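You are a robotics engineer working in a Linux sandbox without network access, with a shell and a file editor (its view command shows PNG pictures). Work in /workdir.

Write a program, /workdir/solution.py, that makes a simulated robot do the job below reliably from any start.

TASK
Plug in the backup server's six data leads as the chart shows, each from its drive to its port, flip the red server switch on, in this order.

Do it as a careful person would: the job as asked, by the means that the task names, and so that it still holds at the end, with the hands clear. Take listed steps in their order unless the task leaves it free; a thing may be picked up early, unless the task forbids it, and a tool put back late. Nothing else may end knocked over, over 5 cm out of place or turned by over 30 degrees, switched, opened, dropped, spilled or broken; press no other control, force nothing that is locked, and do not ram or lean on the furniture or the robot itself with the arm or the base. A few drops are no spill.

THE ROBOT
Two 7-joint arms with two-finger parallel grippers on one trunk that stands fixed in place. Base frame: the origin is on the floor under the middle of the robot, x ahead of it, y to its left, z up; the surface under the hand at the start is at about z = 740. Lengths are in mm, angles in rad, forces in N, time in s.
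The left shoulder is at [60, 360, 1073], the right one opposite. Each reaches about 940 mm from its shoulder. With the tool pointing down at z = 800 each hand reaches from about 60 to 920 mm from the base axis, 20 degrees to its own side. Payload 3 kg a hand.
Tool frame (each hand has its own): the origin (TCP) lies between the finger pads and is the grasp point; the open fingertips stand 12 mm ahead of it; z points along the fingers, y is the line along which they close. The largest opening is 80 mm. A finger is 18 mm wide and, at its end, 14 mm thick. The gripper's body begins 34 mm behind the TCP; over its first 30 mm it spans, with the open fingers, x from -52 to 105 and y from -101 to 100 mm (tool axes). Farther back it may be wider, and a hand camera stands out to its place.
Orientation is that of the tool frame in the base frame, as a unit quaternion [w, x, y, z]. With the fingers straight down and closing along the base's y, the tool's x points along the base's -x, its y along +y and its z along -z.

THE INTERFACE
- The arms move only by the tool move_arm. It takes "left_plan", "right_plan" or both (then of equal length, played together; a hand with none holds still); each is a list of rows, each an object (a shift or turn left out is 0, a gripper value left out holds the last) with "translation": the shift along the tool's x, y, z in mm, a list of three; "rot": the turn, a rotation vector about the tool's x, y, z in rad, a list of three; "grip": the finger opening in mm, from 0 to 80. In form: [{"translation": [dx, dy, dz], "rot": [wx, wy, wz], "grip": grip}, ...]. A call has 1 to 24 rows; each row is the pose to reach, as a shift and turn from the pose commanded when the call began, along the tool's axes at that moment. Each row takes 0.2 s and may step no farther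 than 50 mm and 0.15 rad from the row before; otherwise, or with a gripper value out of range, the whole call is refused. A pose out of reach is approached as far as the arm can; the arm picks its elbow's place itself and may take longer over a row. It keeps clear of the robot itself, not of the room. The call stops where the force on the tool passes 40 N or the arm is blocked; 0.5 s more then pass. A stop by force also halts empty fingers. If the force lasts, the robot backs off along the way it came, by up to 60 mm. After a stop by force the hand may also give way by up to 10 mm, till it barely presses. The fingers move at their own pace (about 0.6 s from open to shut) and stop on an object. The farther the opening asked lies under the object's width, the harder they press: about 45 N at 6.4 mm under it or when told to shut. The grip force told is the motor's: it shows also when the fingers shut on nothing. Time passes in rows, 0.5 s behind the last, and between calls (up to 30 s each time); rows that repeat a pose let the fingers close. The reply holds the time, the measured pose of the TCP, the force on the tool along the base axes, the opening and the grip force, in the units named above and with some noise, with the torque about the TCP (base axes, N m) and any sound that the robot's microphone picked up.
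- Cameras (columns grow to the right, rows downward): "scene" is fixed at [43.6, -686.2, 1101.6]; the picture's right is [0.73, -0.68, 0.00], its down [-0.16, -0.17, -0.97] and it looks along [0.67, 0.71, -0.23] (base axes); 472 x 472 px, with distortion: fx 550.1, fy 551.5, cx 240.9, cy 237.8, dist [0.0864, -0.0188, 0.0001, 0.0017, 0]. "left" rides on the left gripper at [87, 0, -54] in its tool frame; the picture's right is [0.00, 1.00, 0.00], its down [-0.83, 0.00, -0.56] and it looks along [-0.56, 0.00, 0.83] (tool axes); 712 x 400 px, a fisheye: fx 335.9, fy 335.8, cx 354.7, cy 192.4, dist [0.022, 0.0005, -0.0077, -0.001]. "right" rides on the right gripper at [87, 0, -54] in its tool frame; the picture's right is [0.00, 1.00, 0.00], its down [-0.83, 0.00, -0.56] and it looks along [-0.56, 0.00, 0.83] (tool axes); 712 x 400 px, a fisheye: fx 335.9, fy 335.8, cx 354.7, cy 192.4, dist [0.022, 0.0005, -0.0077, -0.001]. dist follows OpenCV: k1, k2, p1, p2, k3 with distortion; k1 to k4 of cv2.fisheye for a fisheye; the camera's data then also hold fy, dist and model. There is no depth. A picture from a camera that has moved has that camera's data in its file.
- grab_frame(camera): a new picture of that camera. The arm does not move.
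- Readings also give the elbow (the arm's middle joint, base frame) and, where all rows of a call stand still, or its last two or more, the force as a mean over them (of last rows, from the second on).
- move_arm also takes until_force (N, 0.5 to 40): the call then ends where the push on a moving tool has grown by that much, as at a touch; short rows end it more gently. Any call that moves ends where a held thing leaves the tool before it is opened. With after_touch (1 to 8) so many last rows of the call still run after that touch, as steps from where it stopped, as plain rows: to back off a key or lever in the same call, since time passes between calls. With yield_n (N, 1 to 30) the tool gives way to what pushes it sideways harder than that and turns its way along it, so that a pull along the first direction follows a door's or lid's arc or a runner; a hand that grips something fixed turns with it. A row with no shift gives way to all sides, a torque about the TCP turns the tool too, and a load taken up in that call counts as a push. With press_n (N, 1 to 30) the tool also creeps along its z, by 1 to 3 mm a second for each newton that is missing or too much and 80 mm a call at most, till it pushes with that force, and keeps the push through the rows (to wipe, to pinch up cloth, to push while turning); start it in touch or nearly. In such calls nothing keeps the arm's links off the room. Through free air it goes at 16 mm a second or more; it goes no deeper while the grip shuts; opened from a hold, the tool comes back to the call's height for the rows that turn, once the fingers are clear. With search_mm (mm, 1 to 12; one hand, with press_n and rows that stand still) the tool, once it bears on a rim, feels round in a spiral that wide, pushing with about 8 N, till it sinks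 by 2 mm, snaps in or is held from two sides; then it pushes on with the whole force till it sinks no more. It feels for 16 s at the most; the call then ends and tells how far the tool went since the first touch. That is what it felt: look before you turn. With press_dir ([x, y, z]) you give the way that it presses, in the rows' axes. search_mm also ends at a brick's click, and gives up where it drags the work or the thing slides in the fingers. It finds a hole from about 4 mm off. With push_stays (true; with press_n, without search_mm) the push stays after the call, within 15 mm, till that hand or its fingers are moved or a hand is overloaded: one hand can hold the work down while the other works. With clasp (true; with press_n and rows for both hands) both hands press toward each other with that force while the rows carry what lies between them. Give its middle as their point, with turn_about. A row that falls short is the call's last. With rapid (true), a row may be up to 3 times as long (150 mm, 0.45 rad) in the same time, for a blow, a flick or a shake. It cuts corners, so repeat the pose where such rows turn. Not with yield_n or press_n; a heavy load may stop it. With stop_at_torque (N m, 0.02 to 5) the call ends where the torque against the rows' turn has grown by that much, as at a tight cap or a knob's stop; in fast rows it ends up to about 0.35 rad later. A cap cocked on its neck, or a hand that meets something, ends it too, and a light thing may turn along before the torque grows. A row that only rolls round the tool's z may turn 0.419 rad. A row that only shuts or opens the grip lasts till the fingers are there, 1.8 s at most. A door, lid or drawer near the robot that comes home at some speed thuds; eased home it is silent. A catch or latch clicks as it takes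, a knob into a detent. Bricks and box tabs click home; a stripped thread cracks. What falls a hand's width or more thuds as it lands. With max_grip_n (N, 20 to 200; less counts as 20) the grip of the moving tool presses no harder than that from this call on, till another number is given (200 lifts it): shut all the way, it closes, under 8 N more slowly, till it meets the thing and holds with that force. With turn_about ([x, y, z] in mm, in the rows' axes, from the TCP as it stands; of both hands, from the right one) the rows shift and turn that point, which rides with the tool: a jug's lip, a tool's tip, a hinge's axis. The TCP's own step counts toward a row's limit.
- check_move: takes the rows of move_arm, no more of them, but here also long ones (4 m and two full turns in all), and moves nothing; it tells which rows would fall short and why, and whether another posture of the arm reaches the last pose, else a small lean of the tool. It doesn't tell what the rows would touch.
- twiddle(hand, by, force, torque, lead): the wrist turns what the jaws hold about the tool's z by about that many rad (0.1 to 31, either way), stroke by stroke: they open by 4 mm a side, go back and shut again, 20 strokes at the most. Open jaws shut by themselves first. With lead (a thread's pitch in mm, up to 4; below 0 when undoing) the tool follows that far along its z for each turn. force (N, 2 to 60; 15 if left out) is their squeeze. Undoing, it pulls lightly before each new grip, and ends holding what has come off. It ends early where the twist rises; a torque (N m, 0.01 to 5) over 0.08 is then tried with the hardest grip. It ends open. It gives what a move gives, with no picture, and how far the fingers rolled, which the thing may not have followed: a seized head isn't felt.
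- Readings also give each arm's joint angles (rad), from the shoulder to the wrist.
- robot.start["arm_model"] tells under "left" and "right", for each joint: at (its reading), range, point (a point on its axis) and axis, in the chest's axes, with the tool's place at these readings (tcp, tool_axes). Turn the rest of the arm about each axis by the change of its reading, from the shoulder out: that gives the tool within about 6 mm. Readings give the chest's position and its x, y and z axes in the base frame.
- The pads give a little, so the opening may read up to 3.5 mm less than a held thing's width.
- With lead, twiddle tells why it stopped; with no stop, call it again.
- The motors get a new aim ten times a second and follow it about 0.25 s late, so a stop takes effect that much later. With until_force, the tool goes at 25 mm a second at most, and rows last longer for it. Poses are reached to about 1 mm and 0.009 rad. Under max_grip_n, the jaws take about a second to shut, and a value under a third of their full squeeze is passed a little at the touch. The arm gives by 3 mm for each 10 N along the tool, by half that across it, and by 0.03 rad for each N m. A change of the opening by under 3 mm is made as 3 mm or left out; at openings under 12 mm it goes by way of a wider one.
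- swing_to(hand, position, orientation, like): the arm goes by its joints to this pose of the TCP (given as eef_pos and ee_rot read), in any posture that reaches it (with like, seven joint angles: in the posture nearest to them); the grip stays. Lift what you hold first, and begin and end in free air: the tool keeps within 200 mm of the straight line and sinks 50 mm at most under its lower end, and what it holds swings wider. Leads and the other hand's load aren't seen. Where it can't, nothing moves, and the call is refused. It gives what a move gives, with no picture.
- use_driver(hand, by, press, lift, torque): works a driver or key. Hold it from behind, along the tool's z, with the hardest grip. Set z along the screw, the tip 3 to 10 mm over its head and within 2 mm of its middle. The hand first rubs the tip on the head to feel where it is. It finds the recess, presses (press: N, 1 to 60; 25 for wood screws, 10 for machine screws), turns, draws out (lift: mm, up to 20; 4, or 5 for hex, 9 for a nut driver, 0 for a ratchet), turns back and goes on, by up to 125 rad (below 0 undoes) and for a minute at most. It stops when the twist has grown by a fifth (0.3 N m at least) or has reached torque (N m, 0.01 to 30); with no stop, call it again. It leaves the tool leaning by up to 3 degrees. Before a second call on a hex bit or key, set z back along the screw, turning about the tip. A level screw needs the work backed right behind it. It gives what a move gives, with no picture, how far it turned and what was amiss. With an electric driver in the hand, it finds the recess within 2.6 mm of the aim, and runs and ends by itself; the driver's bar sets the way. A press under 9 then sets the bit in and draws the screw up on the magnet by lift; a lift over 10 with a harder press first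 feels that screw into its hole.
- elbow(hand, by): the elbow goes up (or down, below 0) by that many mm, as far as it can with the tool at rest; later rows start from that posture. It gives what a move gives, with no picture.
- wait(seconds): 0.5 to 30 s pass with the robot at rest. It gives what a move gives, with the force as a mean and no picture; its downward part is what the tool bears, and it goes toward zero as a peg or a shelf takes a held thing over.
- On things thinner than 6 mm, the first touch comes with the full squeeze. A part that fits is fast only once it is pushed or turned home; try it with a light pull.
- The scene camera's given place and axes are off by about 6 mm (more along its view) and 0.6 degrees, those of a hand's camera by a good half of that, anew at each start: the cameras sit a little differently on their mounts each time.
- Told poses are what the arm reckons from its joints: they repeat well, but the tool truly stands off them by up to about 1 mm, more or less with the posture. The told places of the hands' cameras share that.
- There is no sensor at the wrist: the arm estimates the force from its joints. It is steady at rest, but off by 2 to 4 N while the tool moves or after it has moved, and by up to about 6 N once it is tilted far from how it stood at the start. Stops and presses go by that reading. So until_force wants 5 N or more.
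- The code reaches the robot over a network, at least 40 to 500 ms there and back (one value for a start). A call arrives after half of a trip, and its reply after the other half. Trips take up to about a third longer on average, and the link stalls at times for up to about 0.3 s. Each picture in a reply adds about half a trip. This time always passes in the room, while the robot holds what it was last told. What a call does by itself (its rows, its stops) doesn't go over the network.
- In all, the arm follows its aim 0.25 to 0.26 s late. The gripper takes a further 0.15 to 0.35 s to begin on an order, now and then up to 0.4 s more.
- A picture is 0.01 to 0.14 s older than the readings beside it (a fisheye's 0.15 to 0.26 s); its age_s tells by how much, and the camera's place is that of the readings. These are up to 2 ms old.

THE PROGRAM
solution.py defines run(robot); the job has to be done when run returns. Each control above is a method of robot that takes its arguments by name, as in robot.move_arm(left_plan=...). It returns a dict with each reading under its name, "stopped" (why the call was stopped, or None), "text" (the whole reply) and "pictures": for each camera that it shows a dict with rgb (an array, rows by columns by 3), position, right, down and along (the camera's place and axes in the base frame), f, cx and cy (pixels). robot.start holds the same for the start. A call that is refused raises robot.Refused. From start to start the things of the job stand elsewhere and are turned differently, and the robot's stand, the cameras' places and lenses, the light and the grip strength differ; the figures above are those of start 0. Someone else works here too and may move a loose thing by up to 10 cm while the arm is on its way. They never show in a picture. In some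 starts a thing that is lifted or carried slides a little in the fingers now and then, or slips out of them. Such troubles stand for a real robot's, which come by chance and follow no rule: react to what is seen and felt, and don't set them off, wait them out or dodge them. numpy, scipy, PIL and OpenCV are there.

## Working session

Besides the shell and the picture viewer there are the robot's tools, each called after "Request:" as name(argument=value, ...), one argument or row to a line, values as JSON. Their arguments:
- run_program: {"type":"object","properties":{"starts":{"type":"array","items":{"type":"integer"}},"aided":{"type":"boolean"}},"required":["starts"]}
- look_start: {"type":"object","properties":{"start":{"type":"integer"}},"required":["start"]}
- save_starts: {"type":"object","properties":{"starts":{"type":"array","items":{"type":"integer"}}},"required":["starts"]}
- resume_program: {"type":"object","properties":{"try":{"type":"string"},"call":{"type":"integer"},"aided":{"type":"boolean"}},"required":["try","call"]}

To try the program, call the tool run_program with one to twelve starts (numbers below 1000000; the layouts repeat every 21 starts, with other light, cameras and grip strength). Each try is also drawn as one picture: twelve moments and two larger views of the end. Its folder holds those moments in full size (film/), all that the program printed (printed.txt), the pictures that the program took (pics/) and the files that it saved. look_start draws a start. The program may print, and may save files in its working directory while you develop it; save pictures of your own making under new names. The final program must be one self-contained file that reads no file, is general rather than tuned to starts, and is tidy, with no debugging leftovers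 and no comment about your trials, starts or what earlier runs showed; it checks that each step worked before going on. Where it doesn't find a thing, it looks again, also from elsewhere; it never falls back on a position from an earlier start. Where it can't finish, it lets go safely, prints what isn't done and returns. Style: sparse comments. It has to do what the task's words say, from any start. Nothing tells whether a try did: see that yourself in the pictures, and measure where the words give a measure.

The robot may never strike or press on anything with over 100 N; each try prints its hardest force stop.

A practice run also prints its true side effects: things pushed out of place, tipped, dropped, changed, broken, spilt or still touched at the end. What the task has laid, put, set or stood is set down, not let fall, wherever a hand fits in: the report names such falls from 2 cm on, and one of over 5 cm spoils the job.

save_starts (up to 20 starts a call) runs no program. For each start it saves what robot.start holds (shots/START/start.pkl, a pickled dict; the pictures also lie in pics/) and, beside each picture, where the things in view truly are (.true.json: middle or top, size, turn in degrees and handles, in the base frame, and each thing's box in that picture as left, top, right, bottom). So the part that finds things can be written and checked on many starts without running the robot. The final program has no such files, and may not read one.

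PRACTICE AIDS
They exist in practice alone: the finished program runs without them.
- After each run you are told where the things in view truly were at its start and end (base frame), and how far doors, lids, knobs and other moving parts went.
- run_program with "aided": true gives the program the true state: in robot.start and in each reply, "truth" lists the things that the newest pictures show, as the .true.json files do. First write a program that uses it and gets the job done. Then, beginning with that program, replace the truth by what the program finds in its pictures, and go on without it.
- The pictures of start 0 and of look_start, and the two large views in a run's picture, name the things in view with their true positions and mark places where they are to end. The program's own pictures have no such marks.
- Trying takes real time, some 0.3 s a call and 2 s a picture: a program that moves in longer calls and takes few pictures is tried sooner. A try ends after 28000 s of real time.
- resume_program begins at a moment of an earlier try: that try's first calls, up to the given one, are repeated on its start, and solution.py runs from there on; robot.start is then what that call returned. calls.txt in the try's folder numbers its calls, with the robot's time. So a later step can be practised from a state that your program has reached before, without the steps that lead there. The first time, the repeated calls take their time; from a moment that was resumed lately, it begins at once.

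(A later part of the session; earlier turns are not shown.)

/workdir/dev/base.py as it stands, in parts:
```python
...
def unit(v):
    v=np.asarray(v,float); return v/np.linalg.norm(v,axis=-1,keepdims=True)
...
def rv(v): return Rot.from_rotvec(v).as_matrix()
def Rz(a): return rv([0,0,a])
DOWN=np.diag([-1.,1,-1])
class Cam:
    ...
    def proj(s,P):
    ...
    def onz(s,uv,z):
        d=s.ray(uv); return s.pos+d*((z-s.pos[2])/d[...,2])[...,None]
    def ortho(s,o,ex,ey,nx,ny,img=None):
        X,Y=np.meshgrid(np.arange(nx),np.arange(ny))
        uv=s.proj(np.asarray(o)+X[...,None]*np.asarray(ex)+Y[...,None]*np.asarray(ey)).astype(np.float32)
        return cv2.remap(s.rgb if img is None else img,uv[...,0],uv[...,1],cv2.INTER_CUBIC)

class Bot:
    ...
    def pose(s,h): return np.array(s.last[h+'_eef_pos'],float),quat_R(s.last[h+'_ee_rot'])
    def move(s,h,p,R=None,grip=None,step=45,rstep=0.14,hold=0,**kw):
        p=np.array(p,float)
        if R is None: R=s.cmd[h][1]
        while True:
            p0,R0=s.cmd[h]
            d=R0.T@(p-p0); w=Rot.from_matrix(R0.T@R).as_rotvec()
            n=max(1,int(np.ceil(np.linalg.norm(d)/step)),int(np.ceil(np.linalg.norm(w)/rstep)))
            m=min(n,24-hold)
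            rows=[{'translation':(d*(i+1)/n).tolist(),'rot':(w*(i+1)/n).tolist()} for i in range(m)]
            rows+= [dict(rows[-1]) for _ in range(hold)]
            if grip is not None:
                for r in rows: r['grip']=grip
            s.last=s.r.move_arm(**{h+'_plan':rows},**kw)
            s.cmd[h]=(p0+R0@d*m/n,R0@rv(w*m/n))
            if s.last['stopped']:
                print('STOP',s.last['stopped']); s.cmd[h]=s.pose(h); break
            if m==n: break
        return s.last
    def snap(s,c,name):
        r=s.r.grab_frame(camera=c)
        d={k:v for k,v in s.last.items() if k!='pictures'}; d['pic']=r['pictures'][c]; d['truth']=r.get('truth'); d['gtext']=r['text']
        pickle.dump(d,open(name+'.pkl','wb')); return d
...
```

```bash
cd /workdir/runs/004_start0; ls; head -c 3000 calls.txt; python3 - <<'E'
import pickle
for n in ['top','pF','pA','d1']:
    d=pickle.load(open(n+'.pkl','rb')); print(d['text']);print()
E
```

```text
calls.txt
d1.pkl
d4.pkl
d6.pkl
film
film.png
obl.pkl
obl2.pkl
pA.pkl
pD.pkl
pF.pkl
pics
plug.pkl
plug2.pkl
plug3.pkl
printed.txt
side.pkl
solution.py
sw.pkl
sw2.pkl
top.pkl
1 1.4 s move_arm
2 2.2 s move_arm
3 4.0 s move_arm
4 5.2 s move_arm
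5 5.3 s grab_frame
6 6.2 s move_arm
7 7.9 s move_arm
8 9.0 s move_arm
9 9.1 s grab_frame
10 9.9 s move_arm
11 10.9 s move_arm
12 12.1 s move_arm
13 12.1 s grab_frame
14 12.9 s move_arm
15 14.3 s move_arm
16 15.1 s move_arm
17 15.2 s grab_frame
18 16.1 s move_arm
19 17.1 s move_arm
20 18.1 s move_arm
21 18.3 s grab_frame
22 19.2 s move_arm
23 20.3 s move_arm
24 21.5 s move_arm
25 21.5 s grab_frame
26 22.3 s move_arm
27 24.0 s move_arm
28 25.9 s move_arm
29 26.0 s grab_frame
30 26.9 s move_arm
31 28.6 s move_arm
32 29.8 s move_arm
33 29.8 s grab_frame
34 30.6 s move_arm
35 31.8 s move_arm
36 33.0 s move_arm
37 33.0 s grab_frame
38 33.8 s move_arm
39 34.8 s move_arm
40 36.0 s move_arm
41 36.0 s grab_frame
42 37.0 s move_arm
43 38.9 s move_arm
44 40.1 s move_arm
45 40.1 s grab_frame
46 40.9 s move_arm
47 42.4 s move_arm
48 43.5 s move_arm
49 43.6 s grab_frame
50 44.4 s move_arm
51 47.4 s move_arm
52 48.3 s move_arm
53 48.4 s grab_frame
54 49.2 s move_arm
55 51.0 s move_arm
56 52.1 s move_arm
57 52.2 s grab_frame
58 53.0 s move_arm
59 55.3 s move_arm
60 56.5 s move_arm
61 56.5 s grab_frame
time: 5.2
left_eef_pos: [499.8, 480.0, 1062.9]
left_ee_rot: [-0.001, 0.002, 1.0, 0.001]
left_wrist_force: [0.3, 1.4, 0.4]
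left_mean force: [0.21, 1.32, 0.42]
left_torque: [-0.21, -0.04, -0.12]
left_grip_width: 79.9
left_grasp_force: 0.0
left_joint angles: [-0.093, -0.267, -0.166, 2.382, -0.052, 1.025, -0.227]
left_elbow: [54.1, 373.1, 1399.2]
right_eef_pos: [667.6, -14.7, 1042.4]
right_ee_rot: [-0.202, 0.001, 0.979, -0.001]
right_wrist_force: [0.4, -1.5, -0.1]
right_mean force: [0.56, -1.18, -0.87]
right_torque: [0.08, 0.27, 0.11]
right_grip_width: 79.9
right_grasp_force: 0.1
right_joint angles: [0.408, 0.925, 0.12, 0.695, 0.098, 1.885, 0.513]
right_elbow: [332.9, -231.1, 1198.1]
right joints allow a turn about the tool's z of: [1.571, -4.363]
chest position: [-0.1, 0.1, 1073.1]
chest axes: [[1.0, 0.0, 0.0], [0.0, 1.0, 0.0], [0.0, 0.0, 1.0]]

time: 9.0
left_eef_pos: [499.9, 479.7, 1063.1]
left_ee_rot: [-0.001, 0.002, 1.0, 0.001]
left_wrist_force: [0.6, -0.1, 1.8]
left_mean force: [0.2, 0.01, 1.36]
left_torque: [-0.07, 0.05, -0.1]
left_grip_width: 79.9
left_grasp_force: 0.1
left_joint angles: [-0.091, -0.267, -0.166, 2.382, -0.052, 1.025, -0.227]
left_elbow: [54.1, 373.1, 1399.2]
right_eef_pos: [670.4, -110.6, 839.3]
right_ee_rot: [-0.203, 0.001, 0.979, -0.001]
right_wrist_force: [-0.4, -0.8, 0.7]
right_mean force: [-0.14, -0.56, -0.01]
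right_torque: [-0.06, 0.16, 0.06]
right_grip_width: 79.9
right_grasp_force: 0.0
right_joint angles: [0.293, 0.86, 0.077, 1.326, 0.08, 1.34, 0.323]
right_elbow: [339.1, -268.9, 1216.0]
right joints allow a turn about the tool's z of: [1.92, -4.363]
chest position: [-0.0, 0.1, 1073.1]
chest axes: [[1.0, 0.0, -0.0001], [0.0, 1.0, 0.0], [0.0001, 0.0, 1.0]]

time: 15.1
left_eef_pos: [499.7, 480.0, 1063.2]
left_ee_rot: [-0.001, 0.001, 1.0, 0.001]
left_wrist_force: [0.6, -0.3, 1.4]
left_torque: [-0.19, 0.07, -0.08]
left_grip_width: 79.9
left_grasp_force: 0.0
left_joint angles: [-0.093, -0.267, -0.166, 2.382, -0.052, 1.025, -0.227]
left_elbow: [54.0, 373.0, 1399.1]
right_eef_pos: [662.1, 59.0, 878.8]
right_ee_rot: [-0.201, 0.001, 0.98, 0.0]
right_wrist_force: [1.4, -1.7, 0.0]
right_torque: [0.08, 0.26, 0.05]
right_grip_width: 79.9
right_grasp_force: 0.1
right_joint angles: [0.511, 1.299, 0.133, 0.44, 0.087, 1.751, 0.571]
right_elbow: [339.0, -190.9, 1078.9]
right hand out of reach, approached as far as the arm can: row 1 (row 1: the arm is stretched; short by 40.0 mm and 0.0 rad)
right joints allow a turn about the tool's z of: [1.571, -4.189]
chest position: [-0.1, 0.1, 1073.1]
chest axes: [[1.0, 0.0, 0.0], [0.0, 1.0, 0.0], [0.0, 0.0, 1.0]]

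time: 18.1
left_eef_pos: [499.8, 479.7, 1063.2]
left_ee_rot: [-0.001, 0.002, 1.0, 0.001]
left_wrist_force: [0.4, 1.4, -0.2]
left_torque: [-0.27, 0.0, -0.1]
left_grip_width: 79.9
left_grasp_force: 0.1
left_joint angles: [-0.093, -0.267, -0.166, 2.382, -0.052, 1.025, -0.227]
left_elbow: [54.0, 373.0, 1399.1]
right_eef_pos: [662.2, 57.4, 900.3]
right_ee_rot: [-0.2, 0.0, 0.98, 0.001]
right_wrist_force: [0.5, -0.3, 1.8]
right_torque: [0.06, 0.12, 0.04]
right_grip_width: 79.9
right_grasp_force: 0.0
right_joint angles: [0.494, 1.264, 0.187, 0.45, 0.04, 1.773, 0.585]
right_elbow: [338.9, -192.1, 1091.2]
right hand out of reach, approached as far as the arm can: row 1 (row 1: the arm is stretched; short by 19.0 mm and 0.0 rad)
right joints allow a turn about the tool's z of: [1.571, -4.363]
chest position: [-0.1, 0.1, 1073.1]
chest axes: [[1.0, 0.0, 0.0], [0.0, 1.0, 0.0], [0.0, 0.0, 1.0]]
```

View /workdir/runs/004_start0/film.png

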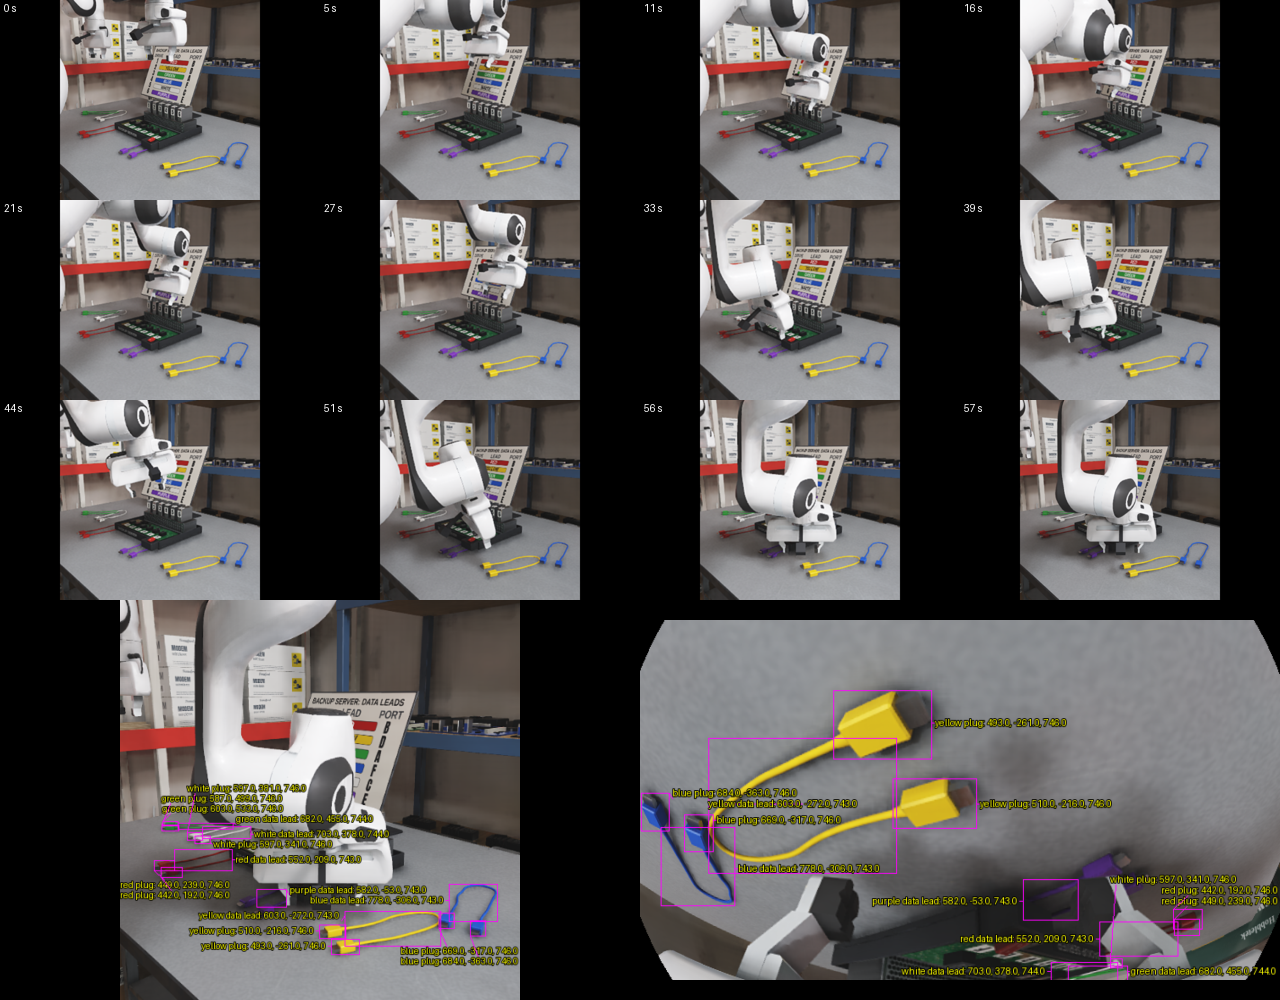

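```bash
cd /workdir; cat > dev/mont.py <<'E'
import sys,pickle,cv2,numpy as np
out=sys.argv[1]; cols=int(sys.argv[2]); ims=[]
for f in sys.argv[3:]:
    im=pickle.load(open(f,'rb'))['pic']['rgb'][::-1,::-1,::-1].copy() if f.endswith('pkl') else cv2.imread(f)
    if im.shape[:2]!=(400,712):
        s=400/im.shape[0]; im=cv2.resize(im,None,fx=s,fy=s); c=np.zeros((400,712,3),np.uint8); c[:,:min(712,im.shape[1])]=im[:400,:712]; im=c
    cv2.putText(im,f.split('/')[-1],(5,20),0,0.6,(0,255,255),2); ims.append(im)
while len(ims)%cols: ims.append(np.zeros_like(ims[0]))
cv2.imwrite(out,np.vstack([np.hstack(ims[i:i+cols]) for i in range(0,len(ims),cols)]))
E
cd runs/004_start0; python3 ../../dev/mont.py ../../v/a.png 2 top.pkl pF.pkl pD.pkl d4.pkl d6.pkl side.pkl plug2.pkl plug3.pkl
```

```text
(no output)
```

View /workdir/v/a.png

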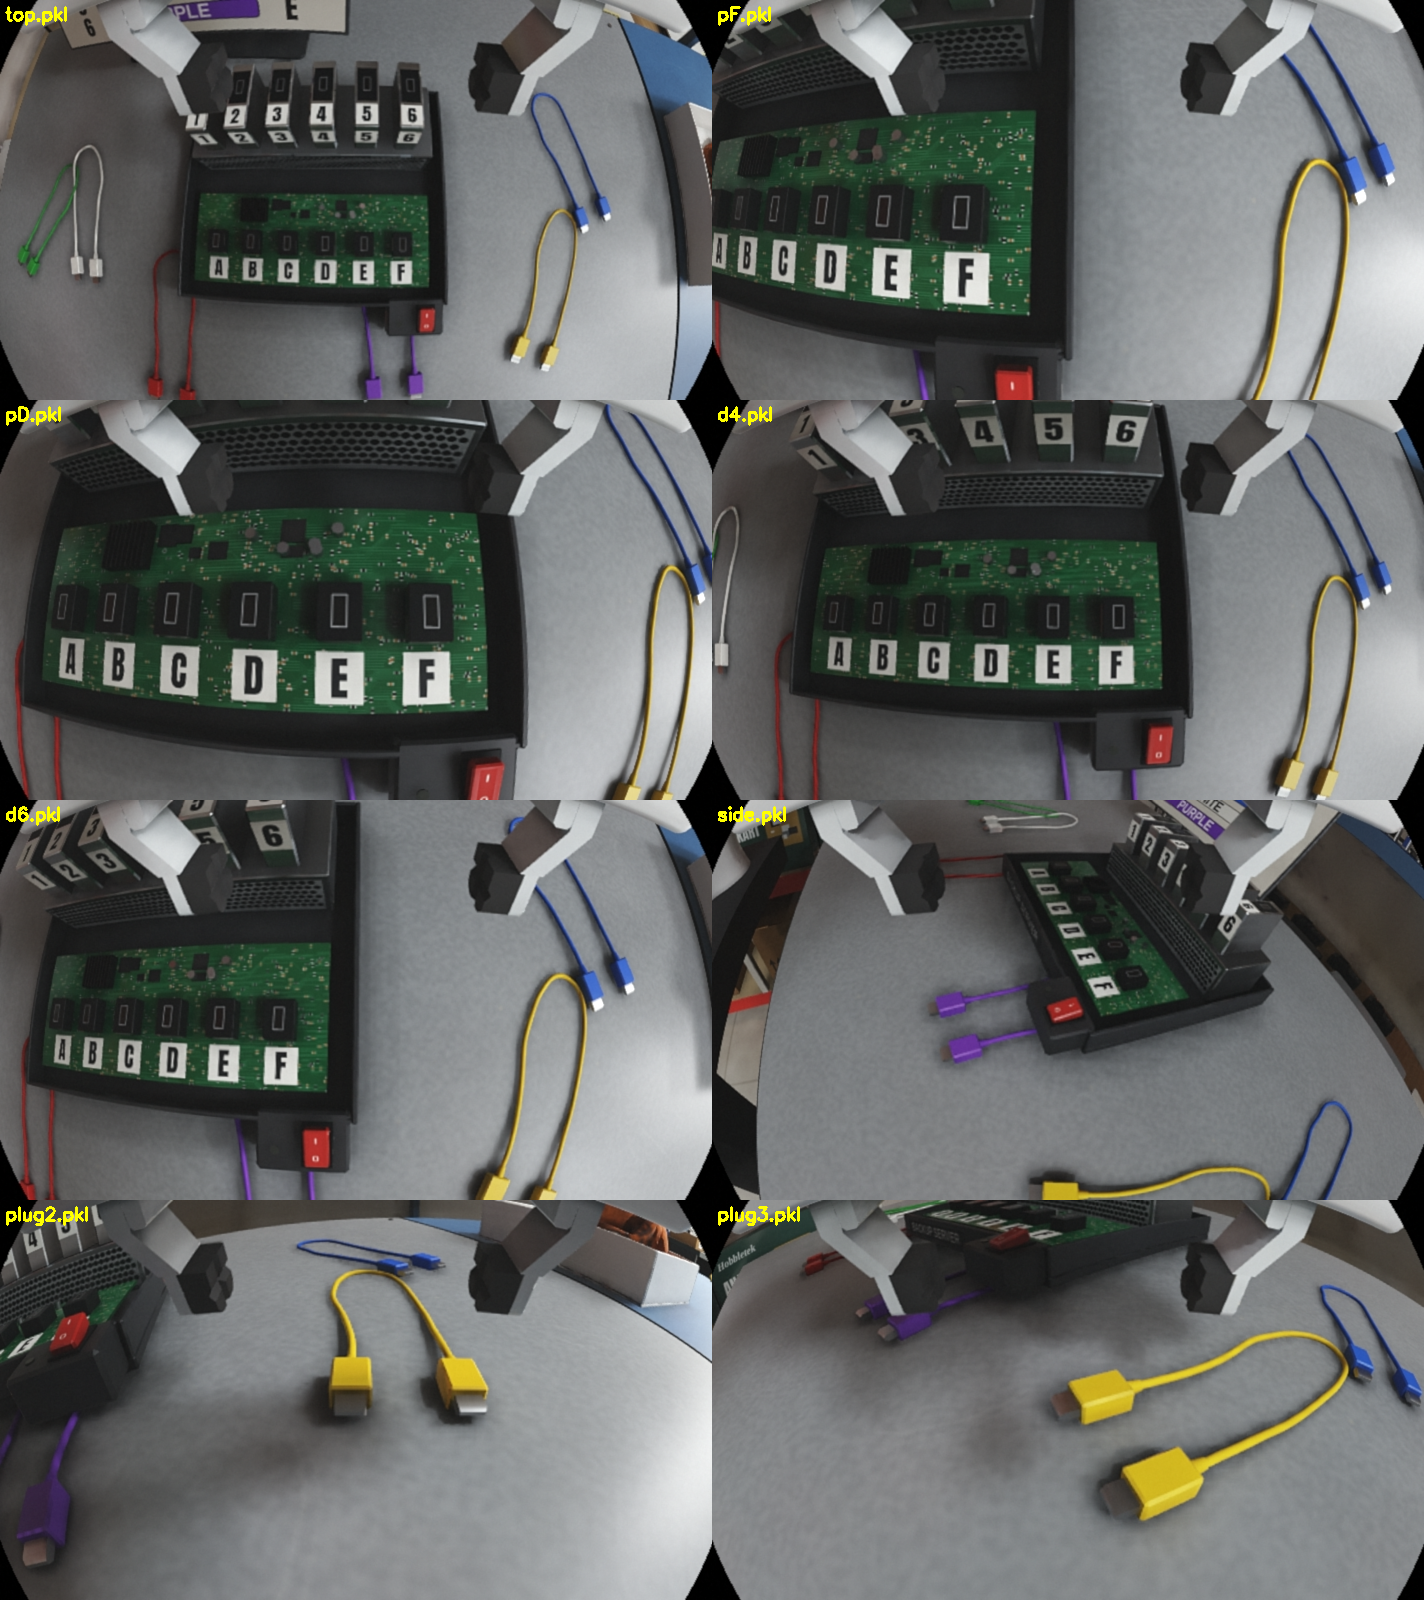

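```bash
cd /workdir; python3 - <<'E'
import sys; sys.path.insert(0,'/workdir/dev')
from base import *
L=lambda n:Cam(pickle.load(open(f'runs/004_start0/{n}.pkl','rb'))['pic'])
def crop(n,x,y,w,h,s,g=0.6):
    im=L(n).rgb[::-1,::-1][y:y+h,x:x+w]; im=(255*(im/255.)**g).astype(np.uint8)
    return cv2.resize(im,None,fx=s,fy=s,interpolation=cv2.INTER_CUBIC)
a=np.hstack([crop('pD',200,160,180,110,5),crop('plug2',310,130,180,110,5,0.9)])
b=np.hstack([crop('top',260,50,180,110,5),crop('plug3',330,150,180,110,5,0.9)])
c=np.hstack([crop('side',290,160,180,110,5),crop('plug3',370,225,180,110,5,0.9)])
cv2.imwrite('v/a.png',np.vstack([a,b,c])[:,:,::-1])
E
```

```text
(no output)
```

View /workdir/v/a.png

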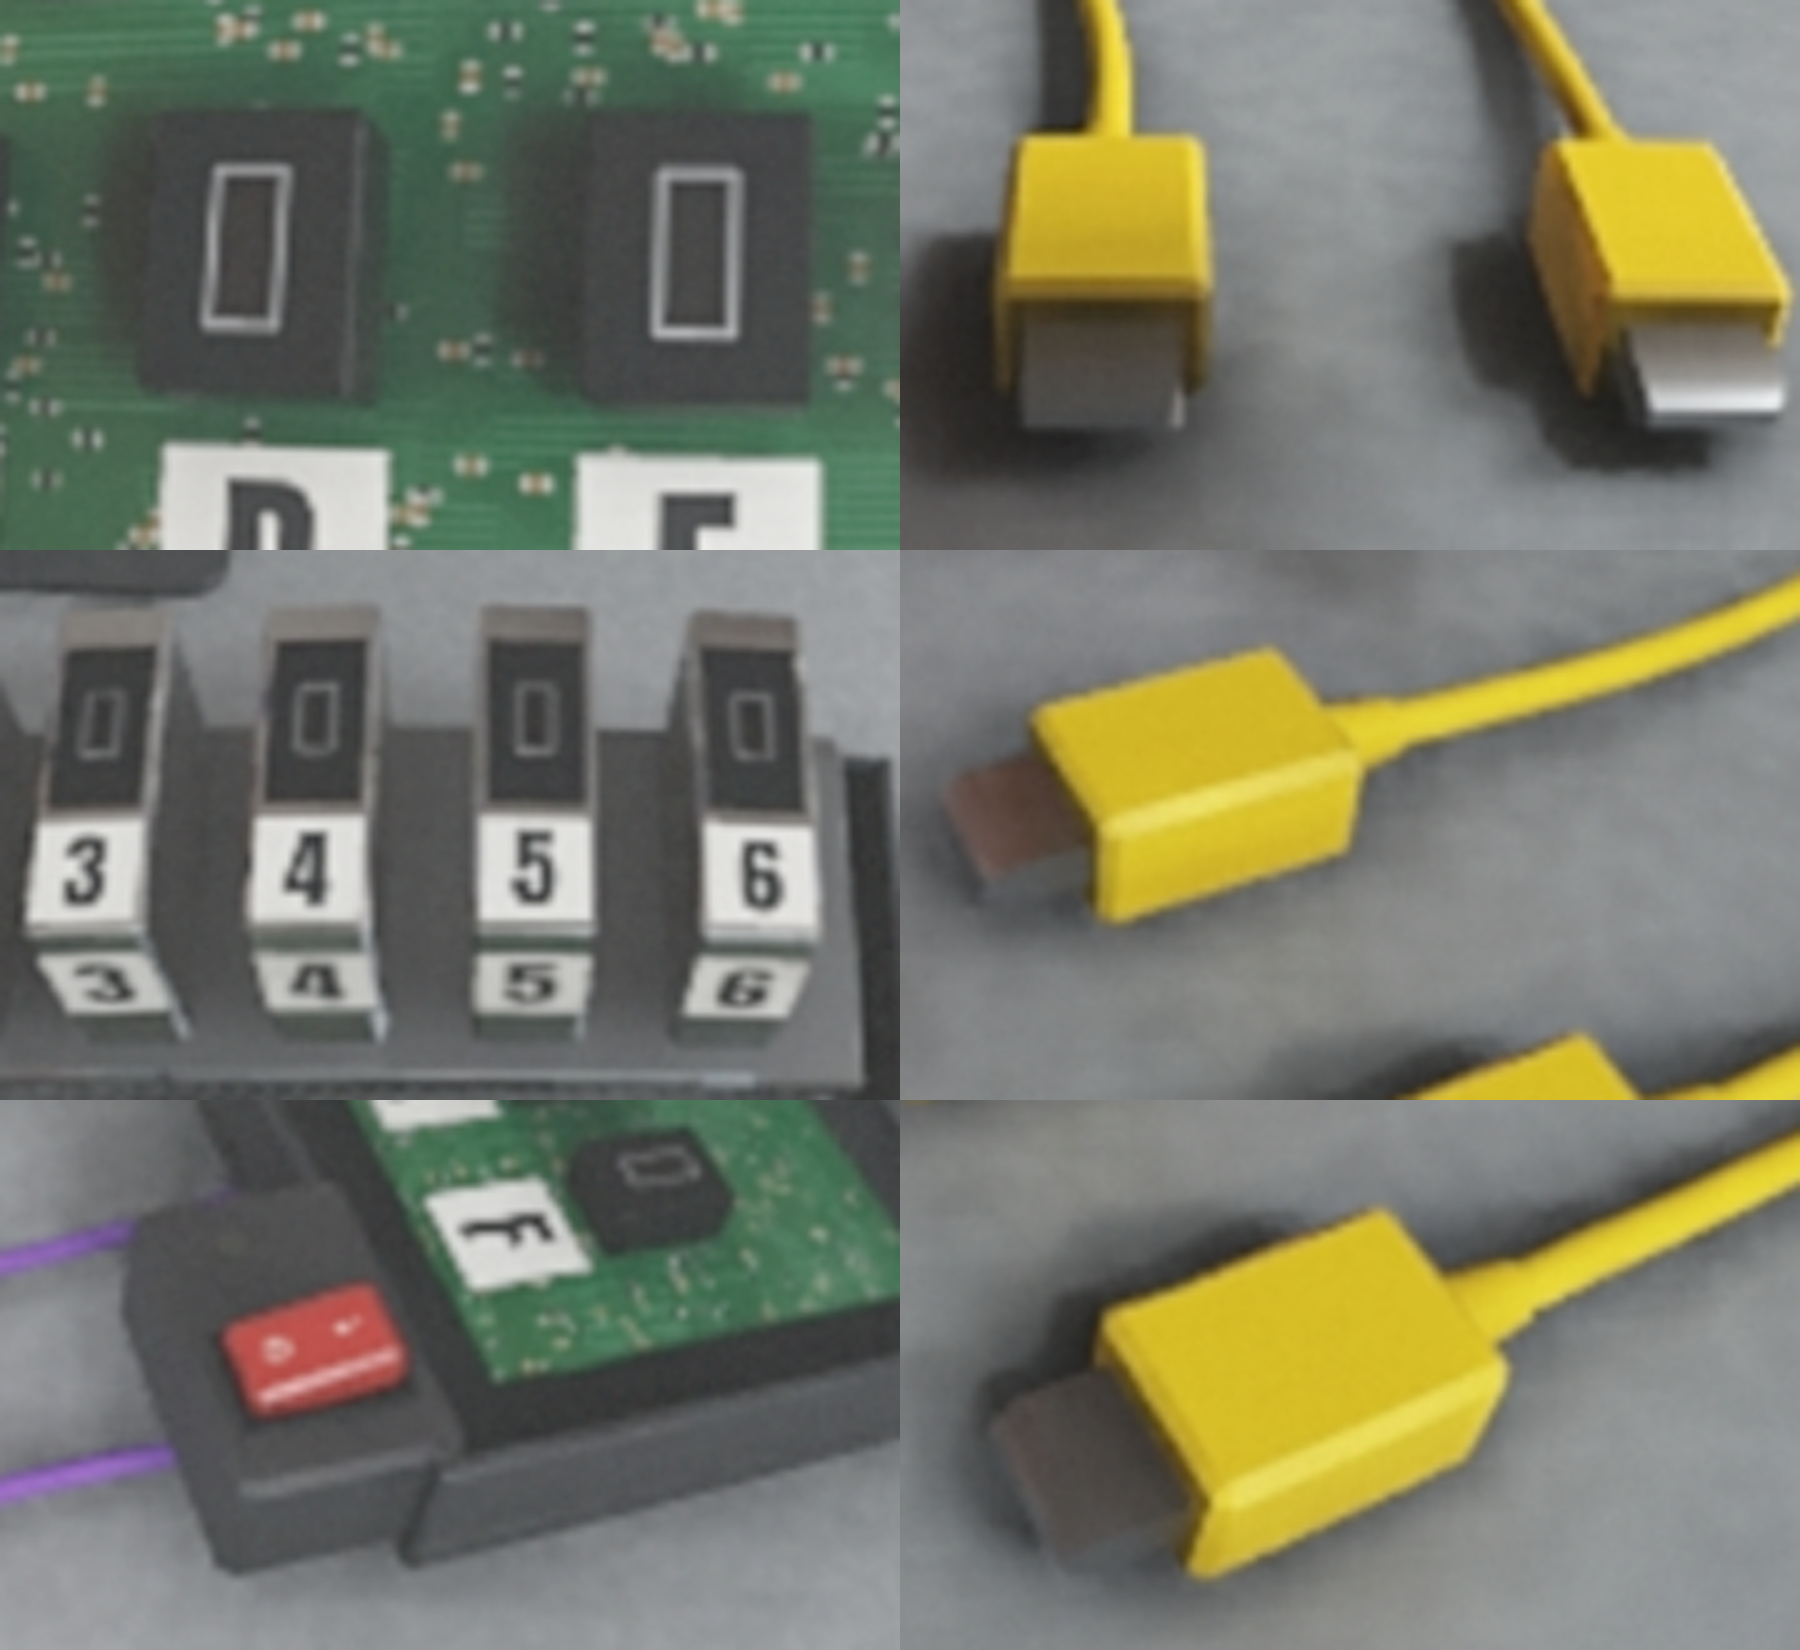

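```bash
cd /workdir; cat > dev/ba.py <<'E'
import sys; sys.path.insert(0,'/workdir/dev')
from base import *
from scipy.optimize import least_squares
import copy
def corrected(c,x):
    d=copy.copy(c); d.pos=c.pos+c.R@x[:3]; d.R=c.R@rv(x[3:6]); return d
def calib(cams,o,z,nx,ny,s=0.4):
    sift=cv2.SIFT_create(contrastThreshold=0.02); F=[]
    for c in cams:
        im=c.ortho([o[0],o[1],z],[0,-s,0],[-s,0,0],nx,ny)
        k,d=sift.detectAndCompute(cv2.cvtColor(im,cv2.COLOR_RGB2GRAY),None)
        P=np.array([[o[0]-p.pt[1]*s,o[1]-p.pt[0]*s,z] for p in k]); F.append((P,d))
    M=[]
    for i in range(len(cams)):
        for j in range(i):
            for a,b in cv2.BFMatcher().knnMatch(F[i][1],F[j][1],k=2):
                P,Q=F[i][0][a.queryIdx],F[j][0][a.trainIdx]
                if a.distance<0.7*b.distance and np.linalg.norm(P-Q)<10: M.append((i,j,cams[i].proj(P),cams[j].proj(Q)))
    I=np.array([m[0] for m in M]);J=np.array([m[1] for m in M]);U=np.array([m[2] for m in M]);V=np.array([m[3] for m in M])
    def res(x):
        cs=[corrected(c,x) for c in cams]; A=np.zeros((len(M),3));B=A.copy()
        for k,c in enumerate(cs):
            A[I==k]=c.onz(U[I==k],x[6]); B[J==k]=c.onz(V[J==k],x[6])
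        return np.r_[(A-B)[:,:2].ravel()/0.4,x[:3]/3,x[3:6]/0.006]
    r=least_squares(res,np.r_[np.zeros(6),z],loss='cauchy',x_scale=[1,1,1,.01,.01,.01,1])
    print(len(M),r.x.round(4),np.median(abs(r.fun))*0.4)
    return r.x
if __name__=='__main__':
    L=lambda n:Cam(pickle.load(open(f'runs/004_start0/{n}.pkl','rb'))['pic'])
    names=['top','pF','pD','pA','d1','d4','d6','obl','obl2','side']
    cams=[L(n) for n in names]
    x=calib(cams,[690,160],766,620,260)
    np.save('dev/x0.npy',x)
    c=corrected(L('d4'),x)
    s=0.25
    a=c.ortho([720,190,x[6]],[0,-s,0],[-s,0,0],1280,800)
    c=corrected(L('top'),x)
    b=c.ortho([840,190,855],[0,-s,0],[-s,0,0],1280,560)
    im=np.vstack([b,a]); im=(255*(im/255.)**0.6).astype(np.uint8)
    cv2.imwrite('v/a.png',im[:,:,::-1])
E
python3 dev/ba.py
```

```text
2878 [-1.68440e+00 -4.32500e-01  1.50100e-01 -3.80000e-03 -5.40000e-03
 -5.00000e-04  7.68117e+02] 0.385872814179244
```

View /workdir/v/a.png

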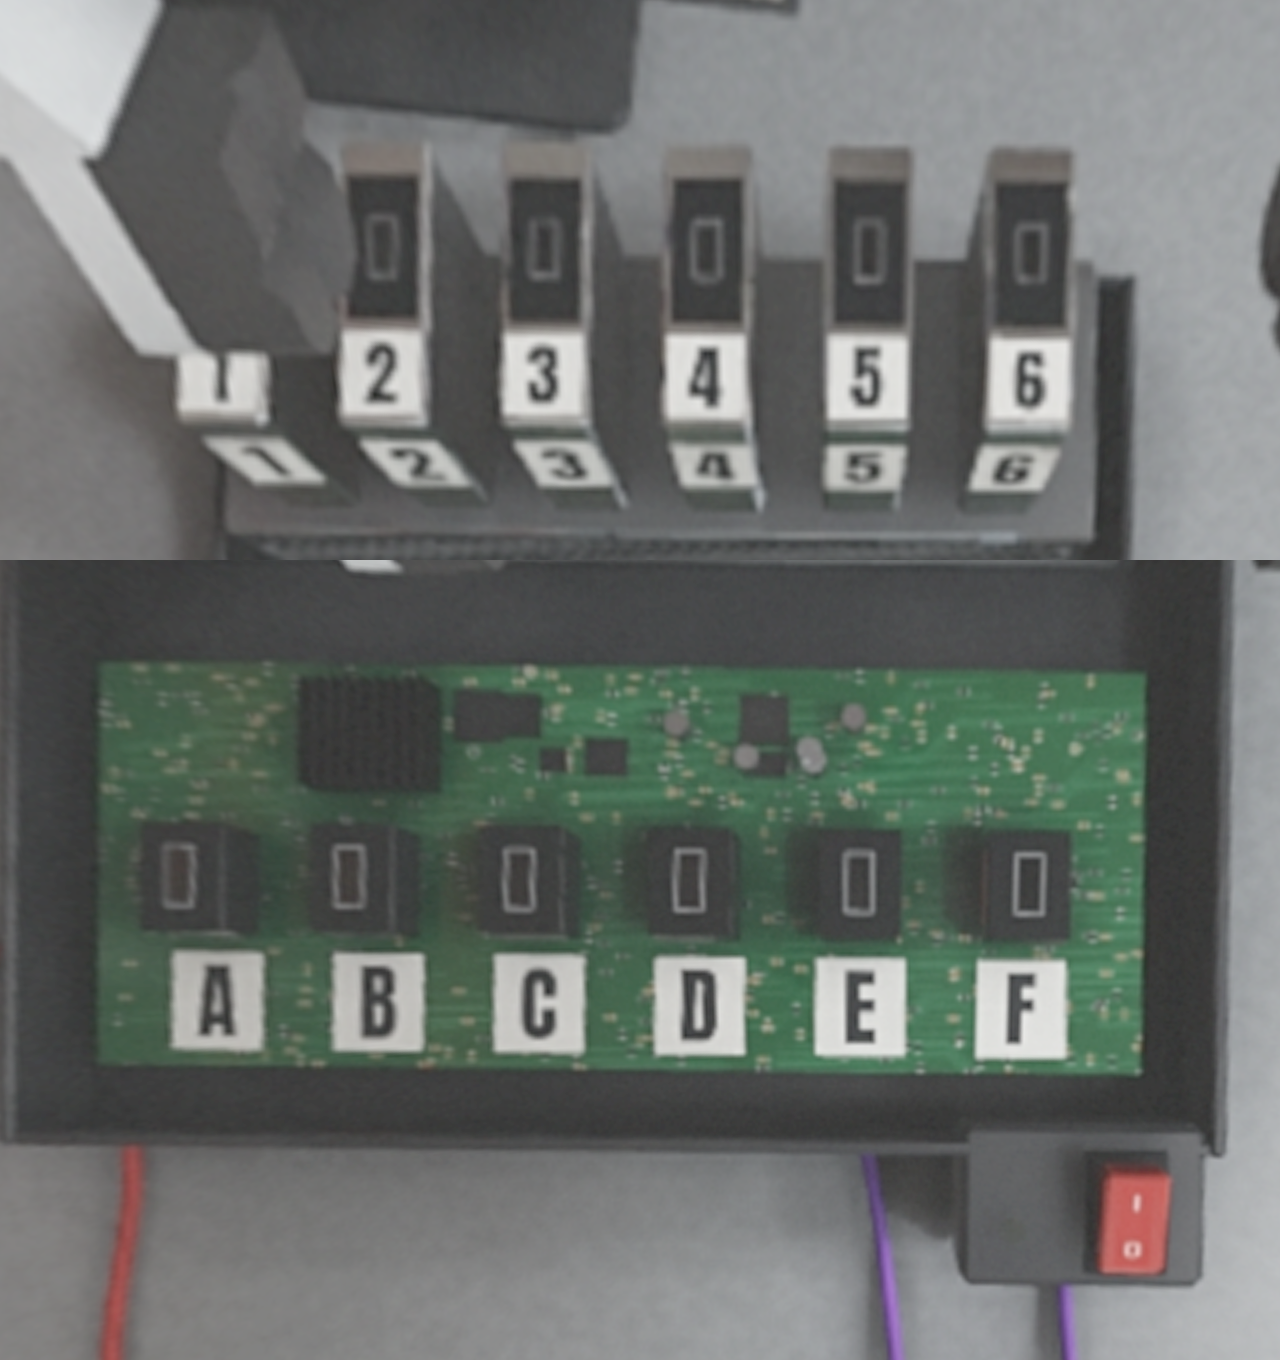

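```bash
cd /workdir; python3 - <<'E'
s=open('dev/base.py').read()
s=s.replace("""            if s.last['stopped']:
""","""            if 'out of reach' in s.last['text'] or 'short by' in s.last['text']:
                print('SHORT',[l for l in s.last['text'].split('\\n') if 'short' in l]); s.cmd[h]=s.pose(h); break
            if s.last['stopped']:
""")
s+='''
def frame(z,x):
    z=unit(z); x=unit(np.asarray(x,float)-z*np.dot(x,z)); return np.array([x,np.cross(z,x),z]).T
def cam_pose(eye,target,up):
    al=unit(np.asarray(target,float)-eye); dn=unit(np.asarray(up,float)-al*np.dot(up,al)); rt=np.cross(dn,al)
    C=np.array([[0,1,0],[-0.8271,0,-0.5621],[-0.5621,0,0.8271]]).T
    R=np.array([rt,dn,al]).T@C.T
    return np.asarray(eye,float)-R@np.array([87,0,-54.]),R
def thing(truth,name,near):
    c=[t for t in truth if t['name']==name]
    return min(c,key=lambda t:np.linalg.norm(np.array(t['centre'][:2])-near[:2]))
'''
open('dev/base.py','w').write(s)
E
cat > dev/ex2.py <<'E'
def run(robot):
    b=Bot(robot)
    def both(n):
        b.snap('left',n+'_l'); d=b.snap('right',n+'_r'); b.snap('scene',n+'_s')
        print(n,b.last['right_eef_pos'],b.last['right_grip_width'],b.last['right_grasp_force'],b.last['right_wrist_force'])
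        print('   ',[t for t in d['truth'] if 'yellow' in t['name']])
    b.move('right',[430,-150,900],DOWN,grip=80)
    p,R=cam_pose([400,110,930],[430,-150,950],[0,0,1]); b.move('left',p,R,hold=2)
    both('h0')
    b.move('right',[430,-150,900],Rz(-1.57)@DOWN,grip=17,hold=2); both('h1')
    b.move('right',[430,-150,900],Rz(-0.8)@DOWN,grip=17,hold=2); both('h2')
    a=np.array([np.cos(np.radians(158)),np.sin(np.radians(158)),0]); c=np.array([510,-216,746.])-1.5*a
    R=frame([0,0,-1],a)
    b.move('right',c+[0,0,60],R,grip=36)
    p,Rl=cam_pose([400,60,900],[500,-230,820],[0,0,1]); b.move('left',p,Rl,hold=2)
    b.move('right',c+[0,0,14],R)
    b.move('right',c+[0,0,0],R,until_force=6); print(b.last['text'])
    b.move('right',b.cmd['right'][0]+[0,0,1.5],R)
    b.move('right',b.cmd['right'][0],R,grip=0,hold=4); both('g')
    for z in (40,100,180,300,400):
        b.move('right',c+[0,0,z],R,step=25,hold=3); both('z%d'%z)
    b.move('right',c+[0,0,150],R,step=25,hold=3); both('back150')
    R2=rv(np.cross(a,[0,0,-1.])*1.2)@R
    b.move('right',c+[0,0,150],R2,hold=3); both('up150')
    b.move('right',c+[0,0,150],R,hold=3)
    b.move('right',c+[0,0,9],R,step=25,hold=3)
    b.move('right',c+[0,0,9],R,grip=36,hold=3)
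    b.move('right',c+[0,0,100],R,hold=3); both('end')
E
cat dev/base.py dev/ex2.py > solution.py
```

```text
(no output)
```

Request:
run_program(
  starts=[0],
  aided=true,
)

```text
start 0: the program ran to its end; ended at 49 s after 57 calls; force stops 1, the hardest at 40 N; side effects: none; picture: runs/005_start0/film.png
truly, at the start (base frame, mm): red data lead middle [552.0, 209.0, 743.0]; red plug middle [449.0, 239.0, 746.0], turned -98.0 degrees; red plug middle [442.0, 192.0, 746.0], turned -98.0 degrees; yellow data lead middle [603.0, -272.0, 743.0]; yellow plug middle [510.0, -216.0, 746.0], turned -112.0 degrees; yellow plug middle [493.0, -261.0, 746.0], turned -112.0 degrees; green data lead middle [682.0, 455.0, 744.0]; green plug middle [603.0, 533.0, 746.0], turned -125.0 degrees; green plug middle [587.0, 499.0, 746.0], turned -128.0 degrees; blue data lead middle [778.0, -306.0, 743.0]; blue plug middle [669.0, -317.0, 746.0], turned -71.0 degrees; blue plug middle [684.0, -363.0, 746.0], turned -71.0 degrees; white data lead middle [703.0, 378.0, 744.0]; white plug middle [597.0, 381.0, 746.0], turned -78.0 degrees; white plug middle [597.0, 341.0, 746.0], turned -84.0 degrees; purple data lead middle [582.0, -53.0, 743.0]
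truly, at the end (base frame, mm): red data lead middle [552.0, 209.0, 743.0]; red plug middle [449.0, 239.0, 746.0], turned -98.0 degrees; red plug middle [442.0, 192.0, 746.0], turned -98.0 degrees; yellow data lead middle [629.0, -235.0, 743.0]; yellow plug middle [512.0, -214.0, 747.0], turned -91.0 degrees; yellow plug middle [539.0, -296.0, 746.0], turned -81.0 degrees; green data lead middle [682.0, 455.0, 744.0]; green plug middle [603.0, 533.0, 746.0], turned -125.0 degrees; green plug middle [587.0, 499.0, 746.0], turned -128.0 degrees; blue data lead middle [778.0, -306.0, 743.0]; blue plug middle [669.0, -317.0, 746.0], turned -71.0 degrees; blue plug middle [684.0, -363.0, 746.0], turned -71.0 degrees; white data lead middle [703.0, 378.0, 744.0]; white plug middle [597.0, 381.0, 746.0], turned -78.0 degrees; white plug middle [597.0, 341.0, 746.0], turned -84.0 degrees; purple data lead middle [582.0, -53.0, 743.0]
truly, parts that move: red server switch turns from 0 (shut) to 26 (open) degrees: -0 at the start, -0 to -0 on the way, -0 at the end
, -264.0, 772.0], [621.0, -235.0, 899.0]], 'top_z': 1038.0}, {'name': 'yellow plug', 'centre': [512.0, -217.0, 1038.0], 'size': [17.0, 12.0, 41.0], 'yaw': -112.0, 'tilt': 90, 'foot_top_z': [1032.0, 1044.0]}, {'name': 'yellow plug', 'centre': [488.0, -264.0, 758.0], 'size': [17.0, 12.0, 41.0], 'yaw': -1.0, 'tilt': 47, 'foot_top_z': [738.0, 778.0]}]
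z400 [512.1, -216.4, 1145.4] 15.8 45.0 [0.0, -1.7, 0.3]
    [{'name': 'yellow data lead', 'centre': [594.0, -227.0, 989.0], 'corners': [[531.0, -225.0, 1138.0], [531.0, -225.0, 1138.0], [620.0, -240.0, 819.0], [606.0, -208.0, 992.0]], 'top_z': 1138.0}, {'name': 'yellow plug', 'centre': [512.0, -217.0, 1138.0], 'size': [17.0, 12.0, 41.0], 'yaw': -112.0, 'tilt': 90, 'foot_top_z': [1132.0, 1144.0]}, {'name': 'yellow plug', 'centre': [623.0, -241.0, 798.0], 'size': [17.0, 12.0, 41.0], 'yaw': 71.0, 'tilt': 6, 'foot_top_z': [777.0, 820.0]}]
back150 [511.8, -216.5, 896.1] 15.8 45.0 [0.4, 0.1, 0.8]
    [{'name': 'yellow data lead', 'centre': [641.0, -265.0, 846.0], 'corners': [[531.0, -224.0, 888.0], [531.0, -224.0, 888.0], [688.0, -298.0, 833.0], [699.0, -258.0, 875.0]], 'top_z': 888.0}, {'name': 'yellow plug', 'centre': [512.0, -217.0, 888.0], 'size': [17.0, 12.0, 41.0], 'yaw': -112.0, 'tilt': 90, 'foot_top_z': [882.0, 894.0]}, {'name': 'yellow plug', 'centre': [600.0, -260.0, 752.0], 'size': [17.0, 12.0, 41.0], 'yaw': -46.0, 'tilt': 71, 'foot_top_z': [737.0, 766.0]}]
up150 [512.3, -216.4, 895.9] 15.8 45.3 [-1.5, 1.4, -0.9]
    [{'name': 'yellow data lead', 'centre': [611.0, -273.0, 894.0], 'corners': [[526.0, -222.0, 912.0], [526.0, -222.0, 912.0], [654.0, -310.0, 901.0], [662.0, -295.0, 931.0]], 'top_z': 946.0}, {'name': 'yellow plug', 'centre': [519.0, -220.0, 893.0], 'size': [17.0, 12.0, 41.0], 'yaw': -112.0, 'tilt': 22, 'foot_top_z': [871.0, 914.0]}, {'name': 'yellow plug', 'centre': [586.0, -256.0, 759.0], 'size': [17.0, 12.0, 41.0], 'yaw': -53.0, 'tilt': 38, 'foot_top_z': [738.0, 781.0]}]
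end [511.6, -216.4, 845.8] 36.0 0.1 [-0.4, 0.0, 0.6]
    [{'name': 'yellow data lead', 'centre': [629.0, -235.0, 743.0], 'corners': [[691.0, -199.0, 742.0], [532.0, -214.0, 748.0], [559.0, -293.0, 746.0], [697.0, -236.0, 742.0]], 'top_z': 748.0}, {'name': 'yellow plug', 'centre': [512.0, -214.0, 747.0], 'size': [17.0, 12.0, 41.0], 'yaw': -91.0, 'tilt': 86, 'foot_top_z': [739.0, 754.0]}, {'name': 'yellow plug', 'centre': [539.0, -296.0, 746.0], 'size': [17.0, 12.0, 41.0], 'yaw': -81.0, 'tilt': 90, 'foot_top_z': [740.0, 752.0]}]
```

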